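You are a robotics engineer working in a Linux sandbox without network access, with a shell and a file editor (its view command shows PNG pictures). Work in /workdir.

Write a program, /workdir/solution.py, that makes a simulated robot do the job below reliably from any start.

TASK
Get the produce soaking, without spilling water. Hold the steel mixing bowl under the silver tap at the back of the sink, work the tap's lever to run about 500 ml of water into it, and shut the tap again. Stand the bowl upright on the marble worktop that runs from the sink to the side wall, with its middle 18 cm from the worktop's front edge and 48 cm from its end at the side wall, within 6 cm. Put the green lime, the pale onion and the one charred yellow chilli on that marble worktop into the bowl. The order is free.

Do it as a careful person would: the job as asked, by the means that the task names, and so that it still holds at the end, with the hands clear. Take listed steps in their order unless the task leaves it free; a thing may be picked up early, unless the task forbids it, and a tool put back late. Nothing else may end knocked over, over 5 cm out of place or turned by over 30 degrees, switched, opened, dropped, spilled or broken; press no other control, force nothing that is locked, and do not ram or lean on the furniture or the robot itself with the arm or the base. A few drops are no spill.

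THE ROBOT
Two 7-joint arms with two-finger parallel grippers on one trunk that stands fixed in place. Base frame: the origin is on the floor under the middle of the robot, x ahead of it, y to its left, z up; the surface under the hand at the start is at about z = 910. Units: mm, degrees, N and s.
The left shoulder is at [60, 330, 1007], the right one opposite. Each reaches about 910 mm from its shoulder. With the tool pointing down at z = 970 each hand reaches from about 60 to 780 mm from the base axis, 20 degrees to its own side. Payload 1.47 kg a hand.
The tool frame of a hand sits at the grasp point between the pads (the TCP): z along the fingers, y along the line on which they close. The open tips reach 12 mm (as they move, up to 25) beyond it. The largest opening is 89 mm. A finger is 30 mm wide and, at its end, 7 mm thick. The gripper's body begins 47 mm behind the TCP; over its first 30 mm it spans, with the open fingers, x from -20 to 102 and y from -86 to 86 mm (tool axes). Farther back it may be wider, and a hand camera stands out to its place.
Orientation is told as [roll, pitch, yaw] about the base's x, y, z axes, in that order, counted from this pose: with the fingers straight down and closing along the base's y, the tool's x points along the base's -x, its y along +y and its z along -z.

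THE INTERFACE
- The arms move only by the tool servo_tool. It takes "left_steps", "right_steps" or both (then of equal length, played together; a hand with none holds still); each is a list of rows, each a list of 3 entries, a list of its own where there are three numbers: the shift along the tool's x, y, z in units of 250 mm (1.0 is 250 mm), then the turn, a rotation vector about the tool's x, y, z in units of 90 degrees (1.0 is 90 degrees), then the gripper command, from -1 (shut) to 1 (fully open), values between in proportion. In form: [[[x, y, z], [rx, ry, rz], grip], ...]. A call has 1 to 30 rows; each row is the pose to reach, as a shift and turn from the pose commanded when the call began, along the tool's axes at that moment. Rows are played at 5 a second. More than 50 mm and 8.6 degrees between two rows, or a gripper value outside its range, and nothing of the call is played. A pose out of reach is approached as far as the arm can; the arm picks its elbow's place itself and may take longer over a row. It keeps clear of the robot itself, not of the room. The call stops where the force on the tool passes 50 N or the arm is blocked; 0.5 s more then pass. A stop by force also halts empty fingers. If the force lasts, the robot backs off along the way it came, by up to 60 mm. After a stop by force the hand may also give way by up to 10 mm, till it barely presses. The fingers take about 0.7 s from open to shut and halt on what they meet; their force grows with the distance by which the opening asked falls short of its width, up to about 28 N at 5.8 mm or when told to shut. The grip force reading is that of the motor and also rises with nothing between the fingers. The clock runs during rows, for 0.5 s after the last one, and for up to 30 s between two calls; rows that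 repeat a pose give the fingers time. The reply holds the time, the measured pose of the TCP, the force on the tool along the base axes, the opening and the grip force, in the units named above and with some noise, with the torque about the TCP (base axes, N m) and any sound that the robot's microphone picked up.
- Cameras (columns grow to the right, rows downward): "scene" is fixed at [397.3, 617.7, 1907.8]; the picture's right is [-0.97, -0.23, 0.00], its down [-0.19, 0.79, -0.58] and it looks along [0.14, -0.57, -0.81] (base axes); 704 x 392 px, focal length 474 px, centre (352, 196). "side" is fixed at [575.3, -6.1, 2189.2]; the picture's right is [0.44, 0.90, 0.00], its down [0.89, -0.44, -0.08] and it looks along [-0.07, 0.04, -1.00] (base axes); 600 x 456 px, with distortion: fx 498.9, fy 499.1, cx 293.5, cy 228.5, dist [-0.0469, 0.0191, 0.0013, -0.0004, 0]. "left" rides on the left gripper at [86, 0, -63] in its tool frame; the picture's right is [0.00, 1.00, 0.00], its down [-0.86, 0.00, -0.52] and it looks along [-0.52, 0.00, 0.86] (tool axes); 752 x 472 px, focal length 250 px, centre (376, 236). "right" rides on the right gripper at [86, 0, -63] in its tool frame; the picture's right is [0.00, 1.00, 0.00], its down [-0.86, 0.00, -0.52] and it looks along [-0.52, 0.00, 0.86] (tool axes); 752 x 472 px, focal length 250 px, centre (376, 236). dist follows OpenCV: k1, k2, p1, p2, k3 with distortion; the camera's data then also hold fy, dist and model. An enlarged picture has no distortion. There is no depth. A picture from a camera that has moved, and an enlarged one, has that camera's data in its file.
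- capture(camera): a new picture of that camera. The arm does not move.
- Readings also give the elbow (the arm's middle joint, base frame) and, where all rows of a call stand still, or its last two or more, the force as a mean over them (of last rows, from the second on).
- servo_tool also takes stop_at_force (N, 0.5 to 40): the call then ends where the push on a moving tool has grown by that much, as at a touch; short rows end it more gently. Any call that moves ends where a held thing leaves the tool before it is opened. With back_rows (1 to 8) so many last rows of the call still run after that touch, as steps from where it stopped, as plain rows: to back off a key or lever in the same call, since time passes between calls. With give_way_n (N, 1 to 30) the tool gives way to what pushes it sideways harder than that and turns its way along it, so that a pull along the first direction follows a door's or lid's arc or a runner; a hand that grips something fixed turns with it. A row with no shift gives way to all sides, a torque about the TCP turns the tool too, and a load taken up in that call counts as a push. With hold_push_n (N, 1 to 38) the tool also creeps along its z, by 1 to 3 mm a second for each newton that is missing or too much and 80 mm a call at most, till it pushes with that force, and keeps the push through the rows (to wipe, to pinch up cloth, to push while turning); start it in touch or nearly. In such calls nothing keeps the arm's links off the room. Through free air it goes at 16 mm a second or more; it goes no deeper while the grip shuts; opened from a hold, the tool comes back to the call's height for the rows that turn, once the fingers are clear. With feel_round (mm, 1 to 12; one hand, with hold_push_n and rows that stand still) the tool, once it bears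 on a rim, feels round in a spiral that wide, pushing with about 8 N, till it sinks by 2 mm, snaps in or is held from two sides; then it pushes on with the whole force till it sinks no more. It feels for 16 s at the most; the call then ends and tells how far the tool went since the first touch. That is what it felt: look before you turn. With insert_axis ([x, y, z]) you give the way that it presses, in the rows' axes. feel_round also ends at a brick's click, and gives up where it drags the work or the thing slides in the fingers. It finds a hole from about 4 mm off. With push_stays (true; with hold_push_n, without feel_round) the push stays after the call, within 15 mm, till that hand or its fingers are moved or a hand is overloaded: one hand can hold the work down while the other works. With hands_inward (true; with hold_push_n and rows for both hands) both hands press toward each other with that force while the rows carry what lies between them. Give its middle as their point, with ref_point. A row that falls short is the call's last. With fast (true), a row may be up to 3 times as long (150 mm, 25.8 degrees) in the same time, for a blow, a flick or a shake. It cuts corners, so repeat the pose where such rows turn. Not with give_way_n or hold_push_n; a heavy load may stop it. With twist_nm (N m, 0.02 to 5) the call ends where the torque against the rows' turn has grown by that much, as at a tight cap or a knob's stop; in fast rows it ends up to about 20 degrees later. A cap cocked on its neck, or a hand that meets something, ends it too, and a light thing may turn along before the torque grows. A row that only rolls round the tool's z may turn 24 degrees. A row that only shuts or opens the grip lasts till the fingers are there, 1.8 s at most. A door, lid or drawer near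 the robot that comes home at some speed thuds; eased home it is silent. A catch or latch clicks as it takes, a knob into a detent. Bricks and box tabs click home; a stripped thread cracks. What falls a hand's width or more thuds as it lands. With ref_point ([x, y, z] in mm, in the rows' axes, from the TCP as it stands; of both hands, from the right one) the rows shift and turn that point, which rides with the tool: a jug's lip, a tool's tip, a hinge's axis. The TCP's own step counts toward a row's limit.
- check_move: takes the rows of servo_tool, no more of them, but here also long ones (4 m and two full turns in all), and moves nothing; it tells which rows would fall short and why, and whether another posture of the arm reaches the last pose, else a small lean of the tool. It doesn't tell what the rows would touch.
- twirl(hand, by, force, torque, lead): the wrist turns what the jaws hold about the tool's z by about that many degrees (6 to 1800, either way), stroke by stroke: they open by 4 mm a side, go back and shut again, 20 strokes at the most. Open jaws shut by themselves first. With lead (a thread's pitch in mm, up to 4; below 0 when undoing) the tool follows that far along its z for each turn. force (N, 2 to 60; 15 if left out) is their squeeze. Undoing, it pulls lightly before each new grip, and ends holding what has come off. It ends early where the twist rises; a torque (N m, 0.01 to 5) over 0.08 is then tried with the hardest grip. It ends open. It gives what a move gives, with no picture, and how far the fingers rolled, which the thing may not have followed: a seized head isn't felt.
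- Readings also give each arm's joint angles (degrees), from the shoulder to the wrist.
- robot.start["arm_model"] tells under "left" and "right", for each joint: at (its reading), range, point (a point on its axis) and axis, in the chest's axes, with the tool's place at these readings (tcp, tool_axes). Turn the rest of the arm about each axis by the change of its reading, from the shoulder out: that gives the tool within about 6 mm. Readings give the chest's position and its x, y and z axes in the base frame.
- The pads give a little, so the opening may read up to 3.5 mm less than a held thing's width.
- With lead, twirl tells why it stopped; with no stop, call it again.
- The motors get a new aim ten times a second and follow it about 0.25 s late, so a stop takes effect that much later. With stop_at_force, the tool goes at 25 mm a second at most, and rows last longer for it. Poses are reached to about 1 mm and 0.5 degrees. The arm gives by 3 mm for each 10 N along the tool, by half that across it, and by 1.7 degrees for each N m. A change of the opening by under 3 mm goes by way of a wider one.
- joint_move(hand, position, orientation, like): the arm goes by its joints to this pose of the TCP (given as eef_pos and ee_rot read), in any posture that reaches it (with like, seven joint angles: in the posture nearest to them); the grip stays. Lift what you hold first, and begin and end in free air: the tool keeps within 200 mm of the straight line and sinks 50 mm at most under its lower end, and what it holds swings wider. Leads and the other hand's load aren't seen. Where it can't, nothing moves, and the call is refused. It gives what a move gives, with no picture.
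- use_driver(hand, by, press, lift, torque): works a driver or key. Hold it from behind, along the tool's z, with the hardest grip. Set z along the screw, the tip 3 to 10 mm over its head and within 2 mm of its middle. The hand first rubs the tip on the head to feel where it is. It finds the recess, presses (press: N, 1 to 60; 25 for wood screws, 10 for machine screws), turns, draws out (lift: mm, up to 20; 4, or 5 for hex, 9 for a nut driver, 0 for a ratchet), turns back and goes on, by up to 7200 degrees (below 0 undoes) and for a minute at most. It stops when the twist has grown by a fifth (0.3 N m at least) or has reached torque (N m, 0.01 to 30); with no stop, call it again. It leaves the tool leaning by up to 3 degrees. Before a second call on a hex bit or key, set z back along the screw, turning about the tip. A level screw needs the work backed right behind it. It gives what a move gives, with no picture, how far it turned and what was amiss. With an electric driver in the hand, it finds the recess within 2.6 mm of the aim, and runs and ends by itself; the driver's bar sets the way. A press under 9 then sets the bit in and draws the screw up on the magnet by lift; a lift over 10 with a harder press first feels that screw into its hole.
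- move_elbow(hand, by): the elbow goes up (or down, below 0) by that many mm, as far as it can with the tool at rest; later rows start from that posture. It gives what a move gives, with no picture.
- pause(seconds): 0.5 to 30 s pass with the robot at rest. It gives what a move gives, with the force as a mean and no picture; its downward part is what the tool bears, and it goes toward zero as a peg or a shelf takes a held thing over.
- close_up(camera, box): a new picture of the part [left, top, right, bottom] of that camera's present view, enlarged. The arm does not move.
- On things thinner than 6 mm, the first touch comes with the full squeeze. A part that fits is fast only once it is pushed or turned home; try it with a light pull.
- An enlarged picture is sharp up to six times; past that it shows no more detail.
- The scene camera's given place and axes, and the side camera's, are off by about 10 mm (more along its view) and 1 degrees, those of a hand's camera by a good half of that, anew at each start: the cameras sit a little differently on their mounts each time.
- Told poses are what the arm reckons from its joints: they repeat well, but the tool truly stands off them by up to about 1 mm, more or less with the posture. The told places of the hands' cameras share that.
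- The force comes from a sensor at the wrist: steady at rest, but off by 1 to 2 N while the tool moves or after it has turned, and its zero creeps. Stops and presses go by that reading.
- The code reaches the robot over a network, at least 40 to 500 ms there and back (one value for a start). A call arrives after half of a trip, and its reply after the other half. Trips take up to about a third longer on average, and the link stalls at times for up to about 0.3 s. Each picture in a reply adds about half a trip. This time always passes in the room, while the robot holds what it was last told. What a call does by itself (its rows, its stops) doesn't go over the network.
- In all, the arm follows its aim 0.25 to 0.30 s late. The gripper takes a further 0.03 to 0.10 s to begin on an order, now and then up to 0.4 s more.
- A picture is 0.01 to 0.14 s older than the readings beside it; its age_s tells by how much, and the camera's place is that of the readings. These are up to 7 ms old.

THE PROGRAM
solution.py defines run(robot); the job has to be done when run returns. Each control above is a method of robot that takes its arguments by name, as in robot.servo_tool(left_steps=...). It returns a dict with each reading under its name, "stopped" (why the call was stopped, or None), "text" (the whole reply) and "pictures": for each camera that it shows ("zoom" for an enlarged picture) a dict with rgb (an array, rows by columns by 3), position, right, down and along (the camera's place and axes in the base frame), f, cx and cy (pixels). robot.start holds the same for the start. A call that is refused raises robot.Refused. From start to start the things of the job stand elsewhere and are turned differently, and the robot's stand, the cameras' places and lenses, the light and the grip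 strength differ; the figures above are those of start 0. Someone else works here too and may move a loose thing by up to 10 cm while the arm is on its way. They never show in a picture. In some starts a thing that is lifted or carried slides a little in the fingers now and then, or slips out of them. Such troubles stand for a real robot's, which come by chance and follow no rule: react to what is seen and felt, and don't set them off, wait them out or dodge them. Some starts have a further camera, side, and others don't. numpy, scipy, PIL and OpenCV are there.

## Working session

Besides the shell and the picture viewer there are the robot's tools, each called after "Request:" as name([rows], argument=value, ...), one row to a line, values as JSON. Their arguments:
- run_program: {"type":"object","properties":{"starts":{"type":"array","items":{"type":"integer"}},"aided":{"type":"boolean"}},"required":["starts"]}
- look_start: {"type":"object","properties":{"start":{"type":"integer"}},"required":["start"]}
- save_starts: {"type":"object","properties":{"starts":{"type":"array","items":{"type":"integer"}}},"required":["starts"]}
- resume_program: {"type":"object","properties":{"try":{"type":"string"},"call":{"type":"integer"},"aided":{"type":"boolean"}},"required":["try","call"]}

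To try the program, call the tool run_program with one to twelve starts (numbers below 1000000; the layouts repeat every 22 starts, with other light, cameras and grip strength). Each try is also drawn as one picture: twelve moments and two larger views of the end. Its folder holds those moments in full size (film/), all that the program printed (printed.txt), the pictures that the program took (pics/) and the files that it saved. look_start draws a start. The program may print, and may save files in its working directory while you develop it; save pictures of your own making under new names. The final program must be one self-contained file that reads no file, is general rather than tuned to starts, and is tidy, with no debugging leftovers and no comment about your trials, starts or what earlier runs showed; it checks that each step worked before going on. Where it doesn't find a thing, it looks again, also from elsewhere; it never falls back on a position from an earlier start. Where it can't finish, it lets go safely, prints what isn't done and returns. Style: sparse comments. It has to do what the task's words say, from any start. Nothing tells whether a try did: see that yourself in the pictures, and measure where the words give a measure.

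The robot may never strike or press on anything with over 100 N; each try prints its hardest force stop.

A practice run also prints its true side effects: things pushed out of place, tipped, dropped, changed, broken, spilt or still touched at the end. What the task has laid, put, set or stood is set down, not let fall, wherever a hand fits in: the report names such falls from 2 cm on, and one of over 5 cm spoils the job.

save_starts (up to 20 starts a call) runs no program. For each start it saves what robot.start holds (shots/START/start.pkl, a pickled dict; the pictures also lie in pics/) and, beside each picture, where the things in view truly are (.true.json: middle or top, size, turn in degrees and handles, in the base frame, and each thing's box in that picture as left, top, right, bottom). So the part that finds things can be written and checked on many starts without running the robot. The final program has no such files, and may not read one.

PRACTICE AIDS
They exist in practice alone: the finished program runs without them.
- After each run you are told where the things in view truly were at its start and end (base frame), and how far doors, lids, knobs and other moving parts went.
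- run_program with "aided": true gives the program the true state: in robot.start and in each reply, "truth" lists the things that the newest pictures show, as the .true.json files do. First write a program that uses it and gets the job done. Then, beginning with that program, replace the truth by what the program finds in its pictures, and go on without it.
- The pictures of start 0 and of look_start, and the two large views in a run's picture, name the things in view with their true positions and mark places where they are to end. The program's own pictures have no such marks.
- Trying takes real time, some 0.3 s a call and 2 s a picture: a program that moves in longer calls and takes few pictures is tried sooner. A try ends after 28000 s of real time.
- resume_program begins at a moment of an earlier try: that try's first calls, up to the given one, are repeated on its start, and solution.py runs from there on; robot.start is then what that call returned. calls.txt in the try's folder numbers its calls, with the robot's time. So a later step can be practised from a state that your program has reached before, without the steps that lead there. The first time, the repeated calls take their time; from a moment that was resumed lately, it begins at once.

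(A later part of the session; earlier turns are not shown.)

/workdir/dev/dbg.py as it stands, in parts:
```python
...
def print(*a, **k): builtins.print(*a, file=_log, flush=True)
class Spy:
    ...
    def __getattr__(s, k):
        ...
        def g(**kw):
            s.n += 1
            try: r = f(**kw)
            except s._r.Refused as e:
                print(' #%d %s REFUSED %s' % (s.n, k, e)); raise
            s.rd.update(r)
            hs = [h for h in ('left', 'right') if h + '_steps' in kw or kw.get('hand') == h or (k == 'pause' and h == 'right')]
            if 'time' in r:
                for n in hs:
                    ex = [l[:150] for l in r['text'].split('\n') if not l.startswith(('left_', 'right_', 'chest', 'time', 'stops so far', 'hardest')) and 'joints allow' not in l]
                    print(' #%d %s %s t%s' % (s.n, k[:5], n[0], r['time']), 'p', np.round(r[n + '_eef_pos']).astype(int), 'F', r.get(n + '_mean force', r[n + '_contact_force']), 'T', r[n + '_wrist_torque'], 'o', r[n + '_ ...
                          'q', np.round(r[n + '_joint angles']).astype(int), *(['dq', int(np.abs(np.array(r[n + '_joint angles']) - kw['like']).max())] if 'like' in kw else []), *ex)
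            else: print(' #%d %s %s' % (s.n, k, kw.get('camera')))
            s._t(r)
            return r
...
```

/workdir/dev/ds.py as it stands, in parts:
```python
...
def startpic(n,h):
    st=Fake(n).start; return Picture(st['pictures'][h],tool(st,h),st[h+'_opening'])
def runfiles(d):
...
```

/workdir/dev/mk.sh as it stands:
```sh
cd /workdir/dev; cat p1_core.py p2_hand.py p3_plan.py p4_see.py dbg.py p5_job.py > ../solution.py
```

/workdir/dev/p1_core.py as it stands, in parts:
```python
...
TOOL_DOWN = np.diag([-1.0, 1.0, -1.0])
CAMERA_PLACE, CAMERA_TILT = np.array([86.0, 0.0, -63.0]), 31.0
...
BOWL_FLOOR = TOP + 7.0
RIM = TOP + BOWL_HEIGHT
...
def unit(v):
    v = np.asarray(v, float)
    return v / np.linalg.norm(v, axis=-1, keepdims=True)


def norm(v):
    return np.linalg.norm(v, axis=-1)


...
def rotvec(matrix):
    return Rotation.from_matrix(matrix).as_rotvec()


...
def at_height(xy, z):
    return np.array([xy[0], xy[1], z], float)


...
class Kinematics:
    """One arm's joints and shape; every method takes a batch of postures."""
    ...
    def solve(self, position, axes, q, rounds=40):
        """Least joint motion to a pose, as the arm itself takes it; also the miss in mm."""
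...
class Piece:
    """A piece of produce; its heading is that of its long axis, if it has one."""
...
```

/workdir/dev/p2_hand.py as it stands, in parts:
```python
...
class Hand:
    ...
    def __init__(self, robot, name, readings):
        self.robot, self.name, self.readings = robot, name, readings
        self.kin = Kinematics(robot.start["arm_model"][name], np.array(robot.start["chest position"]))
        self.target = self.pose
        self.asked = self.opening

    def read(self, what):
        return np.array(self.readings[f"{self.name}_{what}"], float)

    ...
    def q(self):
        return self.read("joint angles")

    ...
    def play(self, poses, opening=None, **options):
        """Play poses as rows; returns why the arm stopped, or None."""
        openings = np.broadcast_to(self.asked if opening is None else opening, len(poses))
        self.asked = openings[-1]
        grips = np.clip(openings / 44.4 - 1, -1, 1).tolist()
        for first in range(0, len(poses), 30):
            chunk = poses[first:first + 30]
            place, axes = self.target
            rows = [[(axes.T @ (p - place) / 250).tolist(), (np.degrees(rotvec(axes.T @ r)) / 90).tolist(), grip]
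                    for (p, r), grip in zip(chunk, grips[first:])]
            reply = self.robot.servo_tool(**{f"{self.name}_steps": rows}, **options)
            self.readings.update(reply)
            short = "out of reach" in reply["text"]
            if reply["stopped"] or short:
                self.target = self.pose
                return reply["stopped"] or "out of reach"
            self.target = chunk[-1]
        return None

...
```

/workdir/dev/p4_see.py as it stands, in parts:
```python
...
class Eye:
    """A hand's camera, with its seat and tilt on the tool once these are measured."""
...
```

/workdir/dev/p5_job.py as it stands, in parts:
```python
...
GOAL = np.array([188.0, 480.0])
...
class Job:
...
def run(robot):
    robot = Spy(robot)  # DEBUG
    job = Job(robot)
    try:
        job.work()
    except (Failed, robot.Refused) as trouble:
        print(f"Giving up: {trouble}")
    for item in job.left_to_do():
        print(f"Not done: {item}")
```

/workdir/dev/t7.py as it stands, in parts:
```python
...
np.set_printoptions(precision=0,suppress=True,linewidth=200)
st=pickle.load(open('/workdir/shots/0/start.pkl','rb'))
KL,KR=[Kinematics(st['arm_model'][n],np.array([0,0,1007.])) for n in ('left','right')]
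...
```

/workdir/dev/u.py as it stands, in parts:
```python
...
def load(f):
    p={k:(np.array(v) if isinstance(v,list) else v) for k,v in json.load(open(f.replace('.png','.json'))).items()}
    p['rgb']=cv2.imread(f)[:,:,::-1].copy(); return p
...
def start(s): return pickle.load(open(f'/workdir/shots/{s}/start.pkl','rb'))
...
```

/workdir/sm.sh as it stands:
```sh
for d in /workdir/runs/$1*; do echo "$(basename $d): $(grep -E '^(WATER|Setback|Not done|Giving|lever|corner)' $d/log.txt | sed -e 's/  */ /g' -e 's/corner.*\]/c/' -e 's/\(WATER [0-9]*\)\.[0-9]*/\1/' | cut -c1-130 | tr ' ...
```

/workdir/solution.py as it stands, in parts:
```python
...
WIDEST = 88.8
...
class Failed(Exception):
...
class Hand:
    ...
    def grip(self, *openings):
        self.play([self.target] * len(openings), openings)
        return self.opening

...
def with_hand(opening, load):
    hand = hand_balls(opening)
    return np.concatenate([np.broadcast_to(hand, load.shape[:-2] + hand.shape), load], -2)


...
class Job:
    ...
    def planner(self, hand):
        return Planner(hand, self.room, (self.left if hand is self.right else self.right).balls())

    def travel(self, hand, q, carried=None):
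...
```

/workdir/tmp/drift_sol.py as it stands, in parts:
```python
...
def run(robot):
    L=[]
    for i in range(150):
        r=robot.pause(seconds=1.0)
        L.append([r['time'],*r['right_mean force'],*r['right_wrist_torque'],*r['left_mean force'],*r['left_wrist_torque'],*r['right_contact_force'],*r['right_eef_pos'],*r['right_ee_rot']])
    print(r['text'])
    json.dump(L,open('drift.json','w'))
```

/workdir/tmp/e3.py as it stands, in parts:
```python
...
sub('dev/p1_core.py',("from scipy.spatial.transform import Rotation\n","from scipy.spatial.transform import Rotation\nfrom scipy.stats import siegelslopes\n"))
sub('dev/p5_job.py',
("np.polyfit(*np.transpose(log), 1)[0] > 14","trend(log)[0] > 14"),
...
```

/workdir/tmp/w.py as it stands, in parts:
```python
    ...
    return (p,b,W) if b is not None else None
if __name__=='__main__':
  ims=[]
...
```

Request:
run_program(starts=[1001,2002,3007,4100,5555,6789,7013,8120,9377,10444,23456,77777])

```text
start 1001: the program ran to its end; ended at 262 s after 145 calls; force stops 0; side effects: none; picture: runs/021_start1001/film.png
truly, at the start (base frame, mm): steel mixing bowl middle [531.0, -80.0, 972.0], turned -90.0 degrees; sink unit worktop top [635.0, -270.0, 910.0], turned -90.0 degrees; roasted chilli middle [354.0, -338.0, 920.0], turned 100.0 degrees; lime middle [568.0, -327.0, 934.0]; onion middle [797.0, -150.0, 949.0], turned 135.0 degrees
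truly, at the end (base frame, mm): steel mixing bowl middle [508.0, -95.0, 972.0], turned -71.0 degrees; sink unit worktop top [635.0, -270.0, 910.0], turned -90.0 degrees; lime middle [467.0, -87.0, 938.0]; onion middle [541.0, -114.0, 955.0], turned -86.0 degrees; sponge middle [530.0, 650.0, 926.0]; tap spout middle [797.0, 318.0, 1182.0], turned to 0.0 degrees (shut 0.0, open 60.0)
truly, parts that move: tap spout turns from 0 (shut) to 60 (open) degrees: 0 at the start, 0 to 0 on the way, 0 at the end; tap lever turns from 0 (shut) to 40 (open) degrees: 0 at the start, 0 to 13 on the way, -0 at the end

start 2002: the program ran to its end; ended at 257 s after 125 calls; force stops 0; side effects: none; picture: runs/021_start2002/film.png
truly, at the start (base frame, mm): steel mixing bowl middle [541.0, -62.0, 972.0], turned 8.0 degrees; sink unit worktop top [585.0, -270.0, 910.0], turned -90.0 degrees; roasted chilli middle [355.0, -305.0, 920.0], turned 103.0 degrees; lime middle [686.0, -413.0, 934.0]; onion middle [708.0, -298.0, 949.0], turned 102.0 degrees
truly, at the end (base frame, mm): steel mixing bowl middle [459.0, -96.0, 972.0], turned 16.0 degrees; sink unit worktop top [585.0, -270.0, 910.0], turned -90.0 degrees; roasted chilli middle [422.0, -83.0, 929.0], turned 125.0 degrees; lime middle [482.0, -63.0, 938.0]; onion middle [476.0, -131.0, 956.0], turned 52.0 degrees; sponge middle [480.0, 650.0, 926.0]; tap spout middle [747.0, 318.0, 1182.0], turned to 0.0 degrees (shut 0.0, open 60.0); dish soap block middle [650.0, 655.0, 928.0], turned -90.0 degrees; soap dish middle [650.0, 655.0, 918.0], turned -90.0 degrees
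truly, parts that move: tap spout turns from 0 (shut) to 60 (open) degrees: 0 at the start, 0 to 0 on the way, 0 at the end; tap lever turns from 0 (shut) to 40 (open) degrees: 0 at the start, 0 to 14.6 on the way, -0 at the end

start 3007: the program ran to its end; ended at 265 s after 128 calls; force stops 0; side effects: none; picture: runs/021_start3007/film.png
truly, at the start (base frame, mm): steel mixing bowl middle [408.0, -103.0, 972.0], turned 25.0 degrees; sink unit worktop top [535.0, -270.0, 910.0], turned -90.0 degrees; roasted chilli middle [361.0, -387.0, 920.0], turned 59.0 degrees; lime middle [248.0, -390.0, 934.0]; onion middle [652.0, -241.0, 949.0], turned -20.0 degrees; tap spout middle [697.0, 318.0, 1182.0], turned to 0.0 degrees (shut 0.0, open 60.0)
truly, at the end (base frame, mm): steel mixing bowl middle [405.0, -97.0, 972.0], turned 27.0 degrees; sink unit worktop top [535.0, -270.0, 910.0], turned -90.0 degrees; roasted chilli middle [363.0, -88.0, 926.0], turned 92.0 degrees; lime middle [432.0, -121.0, 938.0]; onion middle [407.0, -63.0, 953.0], turned -148.0 degrees; sponge middle [430.0, 650.0, 926.0]; tap spout middle [697.0, 318.0, 1182.0], turned to 0.0 degrees (shut 0.0, open 60.0); dish soap block middle [600.0, 655.0, 928.0], turned -90.0 degrees; soap dish middle [600.0, 655.0, 918.0], turned -90.0 degrees
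truly, parts that move: tap spout turns from 0 (shut) to 60 (open) degrees: 0 at the start, 0 to 0 on the way, 0 at the end; tap lever turns from 0 (shut) to 40 (open) degrees: 0 at the start, 0 to 15.3 on the way, -0 at the end; sink unit cupboard door turns from 0 (shut) to 94 (open) degrees: 0 at the start, 0 to 0 on the way, 0 at the end

start 4100: the program ran to its end; ended at 262 s after 133 calls; force stops 0; side effects: none; picture: runs/021_start4100/film.png
truly, at the start (base frame, mm): steel mixing bowl middle [696.0, -155.0, 972.0], turned -13.0 degrees; sink unit worktop top [635.0, -320.0, 910.0], turned -90.0 degrees; roasted chilli middle [366.0, -554.0, 920.0], turned 135.0 degrees; lime middle [447.0, -361.0, 934.0]; onion middle [646.0, -461.0, 949.0], turned 125.0 degrees
truly, at the end (base frame, mm): steel mixing bowl middle [511.0, -148.0, 972.0], turned -19.0 degrees; sink unit worktop top [635.0, -320.0, 910.0], turned -90.0 degrees; roasted chilli middle [535.0, -174.0, 927.0], turned 153.0 degrees; lime middle [521.0, -108.0, 938.0]; onion middle [473.0, -150.0, 955.0], turned 148.0 degrees
truly, parts that move: tap spout turns from 0 (shut) to 60 (open) degrees: 0 at the start, 0 to 0 on the way, 0 at the end; tap lever turns from 0 (shut) to 40 (open) degrees: 0 at the start, 0 to 14.6 on the way, 0 at the end; sink unit cupboard door turns from 0 (shut) to 94 (open) degrees: 0 at the start, 0 to 0 on the way, 0 at the end

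start 5555: the program ran to its end; ended at 245 s after 119 calls; force stops 0; side effects: none; picture: runs/021_start5555/film.png
truly, at the start (base frame, mm): steel mixing bowl middle [531.0, -80.0, 972.0], turned -90.0 degrees; sink unit worktop top [635.0, -270.0, 910.0], turned -90.0 degrees; roasted chilli middle [354.0, -338.0, 920.0], turned 100.0 degrees; lime middle [568.0, -327.0, 934.0]; onion middle [797.0, -150.0, 949.0], turned 135.0 degrees
truly, at the end (base frame, mm): steel mixing bowl middle [505.0, -95.0, 972.0], turned -71.0 degrees; sink unit worktop top [635.0, -270.0, 910.0], turned -90.0 degrees; roasted chilli middle [469.0, -111.0, 930.0], turned -145.0 degrees; lime middle [544.0, -75.0, 939.0]; onion middle [521.0, -132.0, 956.0], turned -131.0 degrees; sponge middle [530.0, 650.0, 926.0]; tap spout middle [797.0, 318.0, 1182.0], turned to 0.0 degrees (shut 0.0, open 60.0)
truly, parts that move: tap spout turns from 0 (shut) to 60 (open) degrees: 0 at the start, 0 to 0 on the way, 0 at the end; tap lever turns from 0 (shut) to 40 (open) degrees: 0 at the start, 0 to 14.6 on the way, -0 at the end

start 6789: the program ran to its end; ended at 268 s after 116 calls; force stops 0; side effects: none; picture: runs/021_start6789/film.png
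truly, at the start (base frame, mm): steel mixing bowl middle [646.0, -214.0, 972.0], turned -92.0 degrees; sink unit worktop top [685.0, -319.0, 910.0], turned -90.0 degrees; roasted chilli middle [545.0, -472.0, 920.0], turned -15.0 degrees; lime middle [723.0, -519.0, 934.0]; onion middle [934.0, -278.0, 949.0], turned 49.0 degrees
truly, at the end (base frame, mm): steel mixing bowl middle [554.0, -143.0, 972.0], turned -88.0 degrees; sink unit worktop top [685.0, -319.0, 910.0], turned -90.0 degrees; roasted chilli middle [525.0, -126.0, 924.0], turned 34.0 degrees; lime middle [594.0, -157.0, 939.0]; onion middle [544.0, -167.0, 954.0], turned 86.0 degrees
truly, parts that move: tap lever turns from 0 (shut) to 40 (open) degrees: 0 at the start, 0 to 14.9 on the way, -0 at the end; tap spout turns from 0 (shut) to 60 (open) degrees: 0 at the start, 0 to 0 on the way, 0 at the end

start 7013: the program ran to its end; ended at 249 s after 118 calls; force stops 0; side effects: none; picture: runs/021_start7013/film.png
truly, at the start (base frame, mm): steel mixing bowl middle [586.0, -80.0, 972.0], turned -90.0 degrees; sink unit worktop top [685.0, -269.0, 910.0], turned -90.0 degrees; roasted chilli middle [477.0, -372.0, 920.0], turned 87.0 degrees; lime middle [671.0, -466.0, 934.0]; onion middle [779.0, -274.0, 949.0], turned 155.0 degrees
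truly, at the end (base frame, mm): steel mixing bowl middle [557.0, -94.0, 972.0], turned -101.0 degrees; sink unit worktop top [685.0, -269.0, 910.0], turned -90.0 degrees; roasted chilli middle [576.0, -122.0, 927.0], turned 123.0 degrees; lime middle [520.0, -71.0, 939.0]; onion middle [581.0, -67.0, 954.0], turned 179.0 degrees; sponge middle [580.0, 650.0, 926.0]
truly, parts that move: tap lever turns from 0 (shut) to 40 (open) degrees: 0 at the start, 0 to 15.6 on the way, 0 at the end; tap spout turns from 0 (shut) to 60 (open) degrees: 0 at the start, 0 to 0 on the way, 0 at the end; sink unit cupboard door turns from 0 (shut) to 94 (open) degrees: 0 at the start, 0 to 0 on the way, 0 at the end

start 8120: the program ran to its end; ended at 265 s after 120 calls; force stops 0; side effects: none; picture: runs/021_start8120/film.png
truly, at the start (base frame, mm): steel mixing bowl middle [592.0, -130.0, 972.0], turned -90.0 degrees; sink unit worktop top [685.0, -320.0, 910.0], turned -90.0 degrees; roasted chilli middle [461.0, -337.0, 920.0], turned -17.0 degrees; lime middle [821.0, -212.0, 934.0]; onion middle [793.0, -332.0, 949.0], turned 94.0 degrees
truly, at the end (base frame, mm): steel mixing bowl middle [552.0, -137.0, 972.0], turned -60.0 degrees; sink unit worktop top [685.0, -320.0, 910.0], turned -90.0 degrees; roasted chilli middle [524.0, -131.0, 925.0], turned 27.0 degrees; lime middle [534.0, -174.0, 938.0]; onion middle [588.0, -129.0, 955.0], turned -101.0 degrees; sponge middle [580.0, 600.0, 926.0]
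truly, parts that move: tap lever turns from 0 (shut) to 40 (open) degrees: 0 at the start, 0 to 14.5 on the way, 0 at the end; tap spout turns from 0 (shut) to 60 (open) degrees: 0 at the start, 0 to 0 on the way, 0 at the end; sink unit cupboard door turns from 0 (shut) to 94 (open) degrees: 0 at the start, 0 to 0 on the way, 0 at the end

start 9377: the program ran to its end; ended at 239 s after 117 calls; force stops 0; side effects: none; picture: runs/021_start9377/film.png
truly, at the start (base frame, mm): steel mixing bowl middle [499.0, -125.0, 972.0], turned -99.0 degrees; sink unit worktop top [635.0, -319.0, 910.0], turned -90.0 degrees; roasted chilli middle [470.0, -509.0, 920.0], turned -58.0 degrees; lime middle [748.0, -337.0, 934.0]; onion middle [839.0, -293.0, 949.0], turned -15.0 degrees
truly, at the end (base frame, mm): steel mixing bowl middle [514.0, -144.0, 972.0], turned -76.0 degrees; sink unit worktop top [635.0, -319.0, 910.0], turned -90.0 degrees; roasted chilli middle [481.0, -140.0, 927.0], turned 3.0 degrees; lime middle [501.0, -185.0, 939.0]; onion middle [548.0, -140.0, 953.0], turned -12.0 degrees; sponge middle [530.0, 600.0, 926.0]
truly, parts that move: tap spout turns from 0 (shut) to 60 (open) degrees: 0 at the start, 0 to 0 on the way, 0 at the end; tap lever turns from 0 (shut) to 40 (open) degrees: 0 at the start, 0 to 14.8 on the way, -0 at the end

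start 10444: the program ran to its end; ended at 250 s after 124 calls; force stops 0; side effects: none; picture: runs/021_start10444/film.png
truly, at the start (base frame, mm): steel mixing bowl middle [488.0, -30.0, 972.0], turned -179.0 degrees; sink unit worktop top [635.0, -220.0, 910.0], turned -90.0 degrees; roasted chilli middle [455.0, -276.0, 920.0], turned -44.0 degrees; lime middle [430.0, -411.0, 934.0]; onion middle [556.0, -382.0, 949.0], turned -3.0 degrees
truly, at the end (base frame, mm): steel mixing bowl middle [505.0, -41.0, 972.0], turned -153.0 degrees; sink unit worktop top [635.0, -220.0, 910.0], turned -90.0 degrees; roasted chilli middle [474.0, -36.0, 924.0], turned -61.0 degrees; lime middle [540.0, -66.0, 939.0]; onion middle [520.0, -9.0, 953.0], turned -132.0 degrees; sponge middle [530.0, 700.0, 926.0]; tap spout middle [797.0, 368.0, 1182.0], turned to 0.0 degrees (shut 0.0, open 60.0)
truly, parts that move: tap spout turns from 0 (shut) to 60 (open) degrees: 0 at the start, 0 to 0 on the way, 0 at the end; tap lever turns from 0 (shut) to 40 (open) degrees: 0 at the start, 0 to 14.6 on the way, -0 at the end

start 23456: the program ran to its end; ended at 264 s after 120 calls; force stops 0; side effects: none; picture: runs/021_start23456/film.png
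truly, at the start (base frame, mm): steel mixing bowl middle [473.0, -79.0, 972.0], turned -4.0 degrees; sink unit worktop top [635.0, -270.0, 910.0], turned -90.0 degrees; roasted chilli middle [421.0, -403.0, 920.0], turned 12.0 degrees; lime middle [746.0, -192.0, 934.0]; onion middle [717.0, -373.0, 949.0], turned -144.0 degrees
truly, at the end (base frame, mm): steel mixing bowl middle [504.0, -94.0, 972.0], turned -12.0 degrees; sink unit worktop top [635.0, -270.0, 910.0], turned -90.0 degrees; roasted chilli middle [486.0, -127.0, 928.0], turned 68.0 degrees; lime middle [490.0, -49.0, 941.0]; onion middle [539.0, -101.0, 954.0], turned -1.0 degrees; tap spout middle [797.0, 318.0, 1182.0], turned to 0.0 degrees (shut 0.0, open 60.0)
truly, parts that move: tap spout turns from 0 (shut) to 60 (open) degrees: 0 at the start, 0 to 0 on the way, 0 at the end; tap lever turns from 0 (shut) to 40 (open) degrees: 0 at the start, 0 to 15.6 on the way, 0 at the end; sink unit cupboard door turns from 0 (shut) to 94 (open) degrees: 0 at the start, 0 to 0 on the way, 0 at the end

start 77777: the program ran to its end; ended at 263 s after 116 calls; force stops 0; side effects: none; picture: runs/021_start77777/film.png
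truly, at the start (base frame, mm): steel mixing bowl middle [531.0, -211.0, 972.0], turned -10.0 degrees; sink unit worktop top [635.0, -320.0, 910.0], turned -90.0 degrees; roasted chilli middle [486.0, -532.0, 920.0], turned 79.0 degrees; lime middle [642.0, -534.0, 934.0]; onion middle [847.0, -400.0, 949.0], turned -64.0 degrees; tap spout middle [797.0, 268.0, 1182.0], turned to 0.0 degrees (shut 0.0, open 60.0)
truly, at the end (base frame, mm): steel mixing bowl middle [511.0, -136.0, 972.0], turned -16.0 degrees; sink unit worktop top [635.0, -320.0, 910.0], turned -90.0 degrees; roasted chilli middle [518.0, -169.0, 926.0], turned 73.0 degrees; lime middle [472.0, -123.0, 938.0]; onion middle [529.0, -105.0, 954.0], turned -157.0 degrees
truly, parts that move: tap spout turns from 0 (shut) to 60 (open) degrees: 0 at the start, 0 to 0 on the way, 0 at the end; tap lever turns from 0 (shut) to 40 (open) degrees: 0 at the start, 0 to 14.7 on the way, -0 at the end
```

```bash
cd /workdir; bash sm.sh 021; cat dev/sim.py; cat dev/p4_truth.py
```

```text
021_start1001: c 0.71;lever [ 0. -0.8 0. ] 0.93;WATER 500;lever [-0.5 -0.5 0. ] 0.94;
021_start10444: c 0.75;lever [0.5 0. 0. ] 0.88;WATER 494;lever [-0.2 0. 0. ] 0.89;
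021_start2002: c 0.66;Setback: the bowl isn't where it was;lever [0.2 0.8 0. ] 0.91;WATER 471;lever [ 0.5 -0.8 0. ] 0.92;
021_start23456: c 0.69;lever [ 0. -0.5 0. ] 0.89;WATER 505;lever [-0.2 -0.5 0. ] 0.89;
021_start3007: c 0.7;lever [0. 1. 0.] 1.0;WATER 509;lever [ 0. -0.2 0. ] 1.0;
021_start4100: c 0.7;lever [0.8 3. 0. ] 0.94;WATER 496;lever [-1.2 -1.2 0. ] 0.99;
021_start5555: c 0.69;lever [ 1. -1. 0.] 0.92;WATER 518;lever [-0.2 0. 0. ] 0.91;
021_start6789: c 0.64;lever [ 1.8 -0.2 0. ] 0.85;WATER 501;lever [-0.2 -0.2 0. ] 0.88;
021_start7013: c 0.71;lever [ 1.5 -0.2 0. ] 0.98;WATER 495;lever [-0.8 -0.8 0. ] 0.98;
021_start77777: c 0.75;lever [-0.8 0. 0. ] 0.92;WATER 500;lever [0. 1. 0.] 0.92;
021_start8120: c 0.7;lever [ 1.2 -2. 0. ] 0.94;WATER 494;lever [-0.2 0. 0. ] 0.87;
021_start9377: c 0.68;lever [0. 0.5 0. ] 0.97;WATER 495;lever [ 0.2 -0.2 0. ] 0.97;
import pickle,time,json,glob
for f in ('p1_core.py','p2_hand.py','p3_plan.py'): exec(open('/workdir/dev/'+f).read())
np.set_printoptions(precision=0,suppress=True,linewidth=200)
class Fake:
    def __init__(s,n): s.start=pickle.load(open(f'/workdir/shots/{n}/start.pkl','rb'))
def truth(s):
    T={}
    for f in glob.glob(f'/workdir/shots/{s}/pics/*.true.json'):
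        for t in json.load(open(f))['things']: T[t['name']]=t
    return T


import json
NAMES={'lime':'lime','onion':'onion','chilli':'roasted chilli'}
SPY=[]
class Eye:
    def __init__(s, robot, hand): s.robot=robot; s.hand=hand; s.first=None; SPY.append(robot)
    def look(s):
        r=s.robot.capture(camera=s.hand.name); return {t['name']:t for t in r['truth']}
def find_corner(p): return np.array(SPY[0].truth['sink unit worktop']['top'][:2])-[315,300]
def find_bowl(p,room): return np.array(p['steel mixing bowl']['centre'][:2]) if 'steel mixing bowl' in p else None
def find_roll(p,room): return np.array(p['kitchen roll']['centre'][:2]) if 'kitchen roll' in p else (room.corner[:2]+[530,95] if SPY[0].n>9 else None)
def find_piece(eye,p,room,name):
    t=p.get(NAMES[name])
    if t and norm(t['centre'][:2]-room.bowl)>90: return Piece(name,t['centre'],t['yaw'] if name=='chilli' else None)
def find_lever(eye,hub): eye.look(); return hub
```

```bash
cd /workdir; cat > dev/fake.py <<'E'
import os; os.environ['OMP_NUM_THREADS']='1'; os.environ['OPENBLAS_NUM_THREADS']='1'
import pickle,time,sys,traceback,io,contextlib
src=''.join(open('/workdir/dev/'+f).read() for f in ('p1_core.py','p2_hand.py','p3_plan.py','p4_see.py','p5_job.py'))
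V=os.environ.get('V')
exec(compile('\n'.join(l if V and 'Spy' not in l or '# DEBUG' not in l else '' for l in src.split('\n')),'sol','exec'))
np.set_printoptions(precision=0,suppress=True,linewidth=200)
START=pickle.load(open('/workdir/shots/0/start.pkl','rb'))
class Fake:
    class Refused(Exception): pass
    def __init__(s,seed,faults):
        g=s.g=np.random.default_rng(seed); s.start=START; s.rd=dict(START); s.faults=faults
        s.corner=np.array([g.choice([220,270,320,370],p=[.07,.13,.5,.3]),g.choice([-620,-570,-520])],float)
        while True:
            b=g.uniform([110,365],[385,525]); P={'chilli':g.uniform([30,55],[330,300]),'lime':g.uniform([28,70],[480,420]),'onion':g.uniform([170,40],[570,460])}
            pts=list(P.values())+[np.array([530,95])]
            if min(norm(p-b) for p in pts)>178 and min(norm(p-q) for i,p in enumerate(pts) for q in pts[:i])>95 and norm(pts[2]-pts[3])>115: break
        s.bowl=b+s.corner; s.roll=s.corner+[530,95]
        s.P={n:Piece(n,p+s.corner,None if n=='onion' else g.uniform(0,180)) for n,p in P.items()}; s.inb={}
        s.desc=f'{s.corner} b{b} '+' '.join(f'{n}{p}' for n,p in P.items())+f" h{s.P['chilli'].heading:.0f}"
        s.kin={h:Kinematics(START['arm_model'][h],np.array(START['chest position'])) for h in ('left','right')}
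        s.q={h:np.array(START[h+'_joint angles'],float) for h in s.kin}; s.held=None; s.n=0; s.ev=[]
    def pose(s,h): p,a=s.kin[h].pose(s.q[h][None]); return p[0],a[0]
    def reply(s,text=''):
        s.n+=1
        for h in s.kin:
            p,a=s.pose(h); s.rd[h+'_eef_pos']=p; s.rd[h+'_ee_rot']=Rotation.from_matrix(a@TOOL_DOWN).as_euler('xyz',degrees=True); s.rd[h+'_joint angles']=s.q[h]
        return dict(s.rd,stopped=None,text=text)
    def free(s,xy,n):
        r=xy-s.corner; R=130 if n=='bowl' else 40
        if not (R*.7<r[0]<615-R and R<r[1]<(560 if n=='bowl' else 600)): return False
        return all(norm(xy-p.centre[:2])>R+42 for m,p in s.P.items() if m!=n) and norm(xy-s.roll)>R+62 and (n=='bowl' or s.bowl is None or norm(xy-s.bowl)>170)
    def release(s):
        p,a=s.pose('right')
        if s.held[0]=='bowl': s.bowl=(p+a@s.held[1])[:2]
        else:
            n=s.held[0]; c=(p+a@s.held[1])[:2]
            if norm(c-s.bowl)<125: s.inb[n]=(c-s.bowl)*min(1,40/norm(c-s.bowl))
            else: s.P[n]=Piece(n,c,None if n=='onion' else s.g.uniform(0,180))
        s.held=None
    def trouble(s):
        if not s.faults: return
        if s.g.random()<0.06:
            n=s.g.choice(list(s.P)+(['bowl'] if s.bowl is not None else ['x']))
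            for _ in range(30 if n!='x' else 0):
                xy=(s.bowl if n=='bowl' else s.P[n].centre[:2])+unit(s.g.normal(size=2))*s.g.uniform(40,100)
                if s.free(xy,n):
                    if n=='bowl': s.bowl=xy
                    else: s.P[n]=Piece(n,xy,s.P[n].heading)
                    print('~moved',n,xy-s.corner); break
        if s.held and s.held[0]!='bowl' and s.g.random()<0.1:
            n=s.held[0]; s.release(); s.rd['right_opening']=0; print('~slip',n)
    def servo_tool(s,left_steps=None,right_steps=None,**k):
        h='left' if left_steps else 'right'; rows=left_steps or right_steps; p0,a0=s.pose(h); last=(p0,a0); text=''
        assert len(rows)<=30
        for sh,rv,g in rows:
            p=p0+a0@np.array(sh)*250; a=a0@Rotation.from_rotvec(np.radians(np.array(rv)*90)).as_matrix()
            if norm(p-last[0])>50 or np.degrees(norm(rotvec(a@last[1].T)))>8.6: print('!row'); raise s.Refused('row')
            last=p,a; q,miss=s.kin[h].solve(p,a,s.q[h][None]); s.q[h]=q[0]
            if miss[0]>3: text='out of reach'
        ask=(g+1)*44.4; p,a=s.pose(h)
        if h=='right':
            if s.held and ask>s.held[2]+1: s.release()
            if not s.held and ask<1 and s.rd['right_opening']>20:
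                if s.bowl is not None and abs(norm(p[:2]-s.bowl)-115)<10 and p[2]<RIM: s.held=('bowl',a.T@(at_height(s.bowl,RIM-44)-p),14); s.bowl=None
                for n,pc in list(s.P.items()):
                    if not s.held and norm(pc.centre-p)<35: s.held=(n,a.T@(pc.centre-p),2*pc.width-3); del s.P[n]
            if s.held: ask=s.held[2]
        s.rd[h+'_opening']=ask
        return s.reply(text)
    def joint_move(s,hand,position,orientation,like):
        if hand=='right': s.trouble()
        s.q[hand]=np.array(like); return s.reply()
W=[None]
Eye.look=lambda s:None
def find_seat(p): return CAMERA_PLACE
def find_corner(p,s): return W[0].corner,np.zeros((2,3))
def find_roll(p,r): return W[0].roll
def find_bowl(p,r,least=0): return W[0].bowl
def find_piece(p,r,n): return W[0].P.get(n)
def find_inside(p,r): return [Piece(n,W[0].bowl+c,None if n=='onion' else 0,BOWL_FLOOR) for n,c in W[0].inb.items()]
def wt(s,hub): s.water=500
Job.work_tap=wt
if __name__=='__main__':
  for seed in eval(sys.argv[1]):
    r=W[0]=Fake(seed,len(sys.argv)>2); t=time.process_time(); o=io.StringIO()
    with contextlib.redirect_stdout(o):
        try: run(r)
        except Exception: print('CRASH',traceback.format_exc())
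    ok=len(r.inb)==3 and r.bowl is not None and norm(r.bowl-r.corner-GOAL)<55 and 'Not done' not in o.getvalue()
    print(seed,'ok' if ok else 'FAIL',r.n,'%.0fs'%(time.process_time()-t),(r.desc+' | '+o.getvalue().replace('\n','\n' if V else '; ')) if o.getvalue() else '',flush=True)
E
(timeout 550 python3 dev/fake.py "range(0,60)" > tmp/f0.txt 2>&1 & timeout 550 python3 dev/fake.py "range(100,160)" f > tmp/f1.txt 2>&1; wait); wc -l tmp/f0.txt tmp/f1.txt; grep "|" tmp/f0.txt | cut -c1-500; echo; grep FAIL tmp/f1.txt | cut -c1-700; head -5 tmp/f0.txt | cut -c1-30
```

```text
  35 tmp/f0.txt
  29 tmp/f1.txt
  64 total

0 ok 70 17s 
1 ok 71 14s 
2 ok 72 15s 
3 ok 69 14s 
4 ok 72 14s 
```

```bash
cd /workdir; (nohup python3 dev/fake.py "range(160,400)" f > tmp/f2.txt 2>&1 &) ; cat > dev/inj.py <<'E'


_n = Counter()
def once(key, k=1):
    _n[key] += 1
    return _n[key] <= k
_fc = find_corner
def find_corner(p, s):
    r = _fc(p, s)
    return None if once('corner', 3) else r
_ns = Job.next_step
_goal = GOAL.copy()
def next_step(s):
    k = len(s.inside)
    GOAL[:] = _goal + ([70, -30] if not s.water else [-50, 20] if k < 3 else [0, 0])
    return _ns(s)
Job.next_step = next_step
_pd = plan_drop
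def plan_drop(planner, piece, *a):
    if once('drop'): 
        r = _pd(planner, piece, *a); J[0].travel(planner.hand, r[0], with_hand(planner.hand.opening, a[0])); raise Failed('INJECTED put back')
    if once('slip' + piece.name):
        print('INJECTED slip', piece.name); planner.hand.grip(WIDEST); planner.hand.grip(0)
    return _pd(planner, piece, *a)
J = []
_w = Job.work
def work(s):
    J.append(s); _w(s)
Job.work = work
E
bash dev/mk.sh; cat dev/inj.py >> solution.py
```

```text
(no output)
```

Request:
run_program(starts=[55,44,59,42], aided=true)

```text
start 55: the program ran to its end; ended at 533 s after 280 calls; force stops 0; side effects: none; picture: runs/022_start55/film.png
truly, at the start (base frame, mm): steel mixing bowl middle [531.0, -80.0, 972.0], turned -90.0 degrees; sink unit worktop top [635.0, -270.0, 910.0], turned -90.0 degrees; roasted chilli middle [354.0, -338.0, 920.0], turned 100.0 degrees; lime middle [568.0, -327.0, 934.0]; onion middle [797.0, -150.0, 949.0], turned 135.0 degrees
truly, at the end (base frame, mm): steel mixing bowl middle [504.0, -84.0, 972.0], turned 3.0 degrees; sink unit worktop top [635.0, -270.0, 910.0], turned -90.0 degrees; roasted chilli middle [492.0, -76.0, 924.0], turned 8.0 degrees; lime middle [529.0, -98.0, 938.0]; onion middle [508.0, -42.0, 958.0], turned -55.0 degrees; sponge middle [530.0, 650.0, 926.0]; tap spout middle [797.0, 318.0, 1182.0], turned to 0.0 degrees (shut 0.0, open 60.0)
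truly, parts that move: tap spout turns from 0 (shut) to 60 (open) degrees: 0 at the start, 0 to 0 on the way, 0 at the end; tap lever turns from 0 (shut) to 40 (open) degrees: 0 at the start, 0 to 13.3 on the way, -0 at the end; sink unit cupboard door turns from 0 (shut) to 94 (open) degrees: 0 at the start, 0 to 0 on the way, 0 at the end

start 44: the program ran to its end; ended at 569 s after 259 calls; force stops 0; side effects: none; picture: runs/022_start44/film.png
truly, at the start (base frame, mm): steel mixing bowl middle [541.0, -62.0, 972.0], turned 8.0 degrees; sink unit worktop top [585.0, -270.0, 910.0], turned -90.0 degrees; roasted chilli middle [355.0, -305.0, 920.0], turned 103.0 degrees; lime middle [686.0, -413.0, 934.0]; onion middle [708.0, -298.0, 949.0], turned 102.0 degrees
truly, at the end (base frame, mm): steel mixing bowl middle [451.0, -89.0, 972.0], turned 119.0 degrees; sink unit worktop top [585.0, -270.0, 910.0], turned -90.0 degrees; roasted chilli middle [431.0, -88.0, 925.0], turned -179.0 degrees; lime middle [460.0, -124.0, 938.0]; onion middle [477.0, -62.0, 955.0], turned -40.0 degrees; sponge middle [480.0, 650.0, 926.0]; tap spout middle [747.0, 318.0, 1182.0], turned to 0.0 degrees (shut 0.0, open 60.0); dish soap block middle [650.0, 655.0, 928.0], turned -90.0 degrees; soap dish middle [650.0, 655.0, 918.0], turned -90.0 degrees
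truly, parts that move: tap spout turns from 0 (shut) to 60 (open) degrees: 0 at the start, 0 to 0 on the way, 0 at the end; tap lever turns from 0 (shut) to 40 (open) degrees: 0 at the start, 0 to 14.7 on the way, -0 at the end; sink unit cupboard door turns from 0 (shut) to 94 (open) degrees: 0 at the start, 0 to 0 on the way, 0 at the end

start 59: the program ran to its end; ended at 509 s after 287 calls; force stops 0; side effects: lime on the floor; picture: runs/022_start59/film.png
truly, at the start (base frame, mm): steel mixing bowl middle [408.0, -103.0, 972.0], turned 25.0 degrees; sink unit worktop top [535.0, -270.0, 910.0], turned -90.0 degrees; roasted chilli middle [361.0, -387.0, 920.0], turned 59.0 degrees; lime middle [248.0, -390.0, 934.0]; onion middle [652.0, -241.0, 949.0], turned -20.0 degrees
truly, at the end (base frame, mm): steel mixing bowl middle [351.0, -70.0, 972.0], turned 71.0 degrees; sink unit worktop top [535.0, -270.0, 910.0], turned -90.0 degrees; roasted chilli middle [378.0, -48.0, 924.0], turned 146.0 degrees; lime middle [290.0, -493.0, 23.0]; onion middle [343.0, -101.0, 953.0], turned 74.0 degrees; tap spout middle [697.0, 318.0, 1182.0], turned to 0.0 degrees (shut 0.0, open 60.0); dish soap block middle [600.0, 655.0, 928.0], turned -90.0 degrees; soap dish middle [600.0, 655.0, 918.0], turned -90.0 degrees
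truly, parts that move: tap spout turns from 0 (shut) to 60 (open) degrees: 0 at the start, 0 to 0 on the way, 0 at the end; kitchen scale tare button slides from 0 (shut) to 2 (open) mm: -0 at the start, -0 to -0 on the way, -0 at the end; tap lever turns from 0 (shut) to 40 (open) degrees: 0 at the start, 0 to 14.1 on the way, -0 at the end; sink unit cupboard door turns from 0 (shut) to 94 (open) degrees: 0 at the start, 0 to 0 on the way, -0 at the end

start 42: the program ran to its end; ended at 599 s after 268 calls; force stops 0; side effects: none; picture: runs/022_start42/film.png
truly, at the start (base frame, mm): steel mixing bowl middle [483.0, -56.0, 972.0], turned 180.0 degrees; sink unit worktop top [685.0, -270.0, 910.0], turned -90.0 degrees; roasted chilli middle [498.0, -477.0, 920.0], turned 30.0 degrees; lime middle [573.0, -340.0, 934.0]; onion middle [829.0, -119.0, 949.0], turned 142.0 degrees
truly, at the end (base frame, mm): steel mixing bowl middle [551.0, -85.0, 972.0], turned -114.0 degrees; sink unit worktop top [685.0, -270.0, 910.0], turned -90.0 degrees; roasted chilli middle [556.0, -62.0, 924.0], turned 16.0 degrees; lime middle [528.0, -111.0, 938.0]; onion middle [585.0, -99.0, 954.0], turned -79.0 degrees; sponge middle [580.0, 650.0, 926.0]
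truly, parts that move: tap lever turns from 0 (shut) to 40 (open) degrees: 0 at the start, 0 to 15.8 on the way, -0 at the end; tap spout turns from 0 (shut) to 60 (open) degrees: 0 at the start, 0 to 0 on the way, 0 at the end
```

```bash
cd /workdir; bash dev/mk.sh; bash sm.sh 022; for s in 55 44 59 42; do grep -E "TRUTH.*(lime|onion|chilli)|INJECTED slip" runs/022_start$s/log.txt | grep -A2 INJ | cut -c1-70| tr -s ' ' | tr '\n' ';'; echo; done; grep -h -i -E "stopped|ended|FORCE|thud" runs/022*/log.txt | sed 's/.*q \[.*\]//' | sed 's/[0-9.]\+/N/g' | sort | uniq -c
```

```text
022_start42: c 0.62;c 0.68;c 0.71;c 0.69;lever [ 2.2 -2. 0. ] 0.97;WATER 517;lever [-0.5 -0.2 0. ] 0.96;Setback: INJECTED put back;Setback: the lime left the hand;Setback: the hand can't get at the onion;Setback: the chilli left the hand;Setback: the hand can't get at the onion;Setback: the onion left the hand;
022_start44: c 0.54;c 0.72;c 0.72;c 0.72;lever [-0.2 -1.8 0. ] 0.92;WATER 500;lever [-0.2 -0.2 0. ] 0.89;Setback: INJECTED put back;Setback: the lime left the hand;Setback: the onion left the hand;Setback: the chilli left the hand;
022_start55: c 0.74;c 0.73;c 0.71;c 0.71;lever [ 0.2 -0.8 0. ] 0.92;WATER 511;lever [0.2 0.2 0. ] 0.94;Setback: INJECTED put back;Setback: the lime left the hand;Setback: the onion left the hand;Setback: the chilli left the hand;
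022_start59: c 0.69;c 0.74;c 0.68;c 0.72;lever [ 2. -1.2 0. ] 0.93;WATER 508;lever [-0.2 0. 0. ] 0.92;Setback: INJECTED put back;Setback: the chilli left the hand;Setback: the onion left the hand;Setback: the lime left the hand;Setback: a move ended early: stopped in row 1 (right hand): the arm was blocked (forearm on something outside); the commanded pose;Not done: the lime isn't seen in the bowl;
INJECTED slip lime; TRUTH 106 lime [579.0, -343.0, 934.0] tilt None now None; TRUTH 107 lime [576.0, -342.0, 934.0] tilt None now None;--;INJECTED slip onion; TRUTH 136 onion [771.0, -174.0, 951.0] tilt 5 now None; TRUTH 137 onion [775.0, -174.0, 949.0] tilt 7 now None;--;INJECTED slip chilli; TRUTH 166 roasted chilli [351.0, -380.0, 920.0] tilt 3 now None; TRUTH 194 lime [577.0, -340.0, 945.0] tilt None now None;
INJECTED slip lime; TRUTH 100 lime [678.0, -409.0, 935.0] tilt None now None; TRUTH 101 lime [680.0, -415.0, 934.0] tilt None now None;--;INJECTED slip onion; TRUTH 130 onion [706.0, -302.0, 950.0] tilt 3 now None; TRUTH 131 onion [708.0, -305.0, 949.0] tilt 7 now None;--;INJECTED slip chilli; TRUTH 153 roasted chilli [376.0, -360.0, 920.0] tilt 5 now None; TRUTH 174 lime [679.0, -415.0, 945.0] tilt None now None;
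INJECTED slip chilli; TRUTH 119 roasted chilli [309.0, -454.0, 920.0] tilt 6 now None; TRUTH 141 onion [652.0, -241.0, 960.0] tilt 0 now None;--;INJECTED slip onion; TRUTH 143 onion [645.0, -230.0, 952.0] tilt 12 now None; TRUTH 144 onion [648.0, -238.0, 949.0] tilt 0 now None;--;INJECTED slip lime; TRUTH 168 lime [224.0, -375.0, 934.0] tilt None now None; TRUTH 169 lime [303.0, -471.0, 26.0] tilt None now None;
INJECTED slip lime; TRUTH 103 lime [571.0, -337.0, 934.0] tilt None now None; TRUTH 104 lime [571.0, -340.0, 934.0] tilt None now None;--;INJECTED slip chilli; TRUTH 130 roasted chilli [422.0, -511.0, 920.0] tilt 6 now None; TRUTH 148 lime [571.0, -340.0, 945.0] tilt None now None;--;INJECTED slip onion; TRUTH 225 onion [786.0, -133.0, 952.0] tilt 7 now None; TRUTH 226 onion [786.0, -132.0, 949.0] tilt 7 now None;
      7  heard: thud
      1  heard: thud, thud, thud
      8  stopped in row N (right hand): the force on the tool changed by as much as was asked; the commanded pose now lies on the row's line, as far along as 
     11  stopped in row N (right hand): the force on the tool changed by as much as was asked; the commanded pose now lies on the row's line, as far along as t
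      2  the right forearm leant on something, up to N N stopped in row N (right hand): the arm was blocked (forearm on something outside); the commanded pose is now the measured one
      1 Setback: a move ended early: stopped in row N (right hand): the arm was blocked (forearm on something outside); the commanded pose is now the measured one
```

```bash
cd /workdir; grep -n -B8 -A6 "forearm leant" runs/022_start59/log.txt | grep -v -E "round|circles" | tr -s ' ' | cut -c1-260; cat runs/022_start59/printed.txt | tail -3
```

```text
539- #262 servo r t459.5 p [ 366 -30 1061] F [1.1, 0.2, -0.2] T [-0.03, 0.11, -0.01] o 50.4 0.0 q [ 29 -10 25 113 -18 79 10]
540- #263 servo r t463.2 p [386 -49 991] F [0.0, -0.1, 0.3] T [0.0, 0.01, 0.0] o 50.4 0.1 q [ 27 -8 23 123 -20 67 11]
541- #264 servo r t464.4 p [386 -49 991] F [0.44, 0.42, 0.01] T [-0.12, 0.02, 0.05] o 14.7 26.6 q [ 27 -8 23 123 -20 67 11]
542- #265 servo r t465.6 p [ 390 -53 1004] F [0.5, -0.8, -8.4] T [0.54, 0.56, -0.05] o 17.1 25.5 q [ 27 -9 24 122 -24 69 13]
543- TRUTH 265 steel mixing bowl [473.0, -129.0, 975.0] tilt 4 now None
544- TRUTH 265 onion [438.0, -137.0, 957.0] tilt 10 now None
545-setdown [-16. -61. -83. -88. -87. -80. -62.]
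546: #266 servo r t473.6 p [ 248 -90 1031] F [0.2, 0.7, -10.8] T [-0.28, 1.07, -0.05] o 17.5 24.8 q [ 53 -52 11 154 -15 61 -35] the right forearm leant on something, up to 39 N
547- TRUTH 266 steel mixing bowl [359.0, -67.0, 1004.0] tilt 3 now None
548- TRUTH 266 roasted chilli [386.0, -49.0, 954.0] tilt 13 now None
549- TRUTH 266 onion [345.0, -100.0, 986.0] tilt 9 now None
550: #267 servo r t474.8 p [ 248 -95 1020] F [-0.2, -0.5, -10.5] T [-0.13, 1.06, 0.01] o 17.5 25.6 q [ 53 -51 10 154 -14 61 -36] the right forearm leant on something, up to 64 N stopped in row 3 (right hand): the arm was blocked (forearm on something outside);
551- TRUTH 267 steel mixing bowl [357.0, -72.0, 989.0] tilt 6 now None
552- TRUTH 267 roasted chilli [385.0, -55.0, 937.0] tilt 6 now None
553- TRUTH 267 onion [342.0, -106.0, 971.0] tilt 11 now None
554: #268 servo r t476.4 p [ 248 -91 1026] F [-0.9, -0.28, -2.98] T [0.04, -0.03, 0.01] o 50.4 0.5 q [ 53 -51 11 154 -14 61 -36] the right forearm leant on something, up to 31 N
555- TRUTH 268 steel mixing bowl [354.0, -70.0, 974.0] tilt 2 now None
556- TRUTH 268 roasted chilli [381.0, -50.0, 925.0] tilt 5 now None
557- TRUTH 268 onion [345.0, -102.0, 955.0] tilt 6 now None
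558: #269 servo r t479.5 p [ 239 -92 1042] F [0.5, 0.5, 0.1] T [-0.07, 0.06, -0.02] o 50.4 0.1 q [ 48 -53 16 152 -9 64 -40] the right forearm leant on something, up to 80 N stopped in row 1 (right hand): the arm was blocked (forearm on something outside); the 
559- TRUTH 269 steel mixing bowl [351.0, -70.0, 972.0] tilt 0 now None
560- TRUTH 269 roasted chilli [378.0, -47.0, 924.0] tilt 1 now None
561- TRUTH 269 onion [343.0, -101.0, 953.0] tilt 5 now None
562-Setback: a move ended early: stopped in row 1 (right hand): the arm was blocked (forearm on something outside); the commanded pose is now the measured one
563- #270 servo r t480.5 p [ 239 -92 1042] F [-0.01, 0.07, 0.1] T [0.01, 0.01, 0.01] o 70.3 0.0 q [ 48 -53 16 152 -9 64 -40]
564- #271 servo r t485.2 p [ 200 -98 1135] F [-0.1, 0.0, -0.1] T [0.01, -0.02, -0.01] o 70.3 0.0 q [ 49 -54 17 136 -8 80 -41]
```

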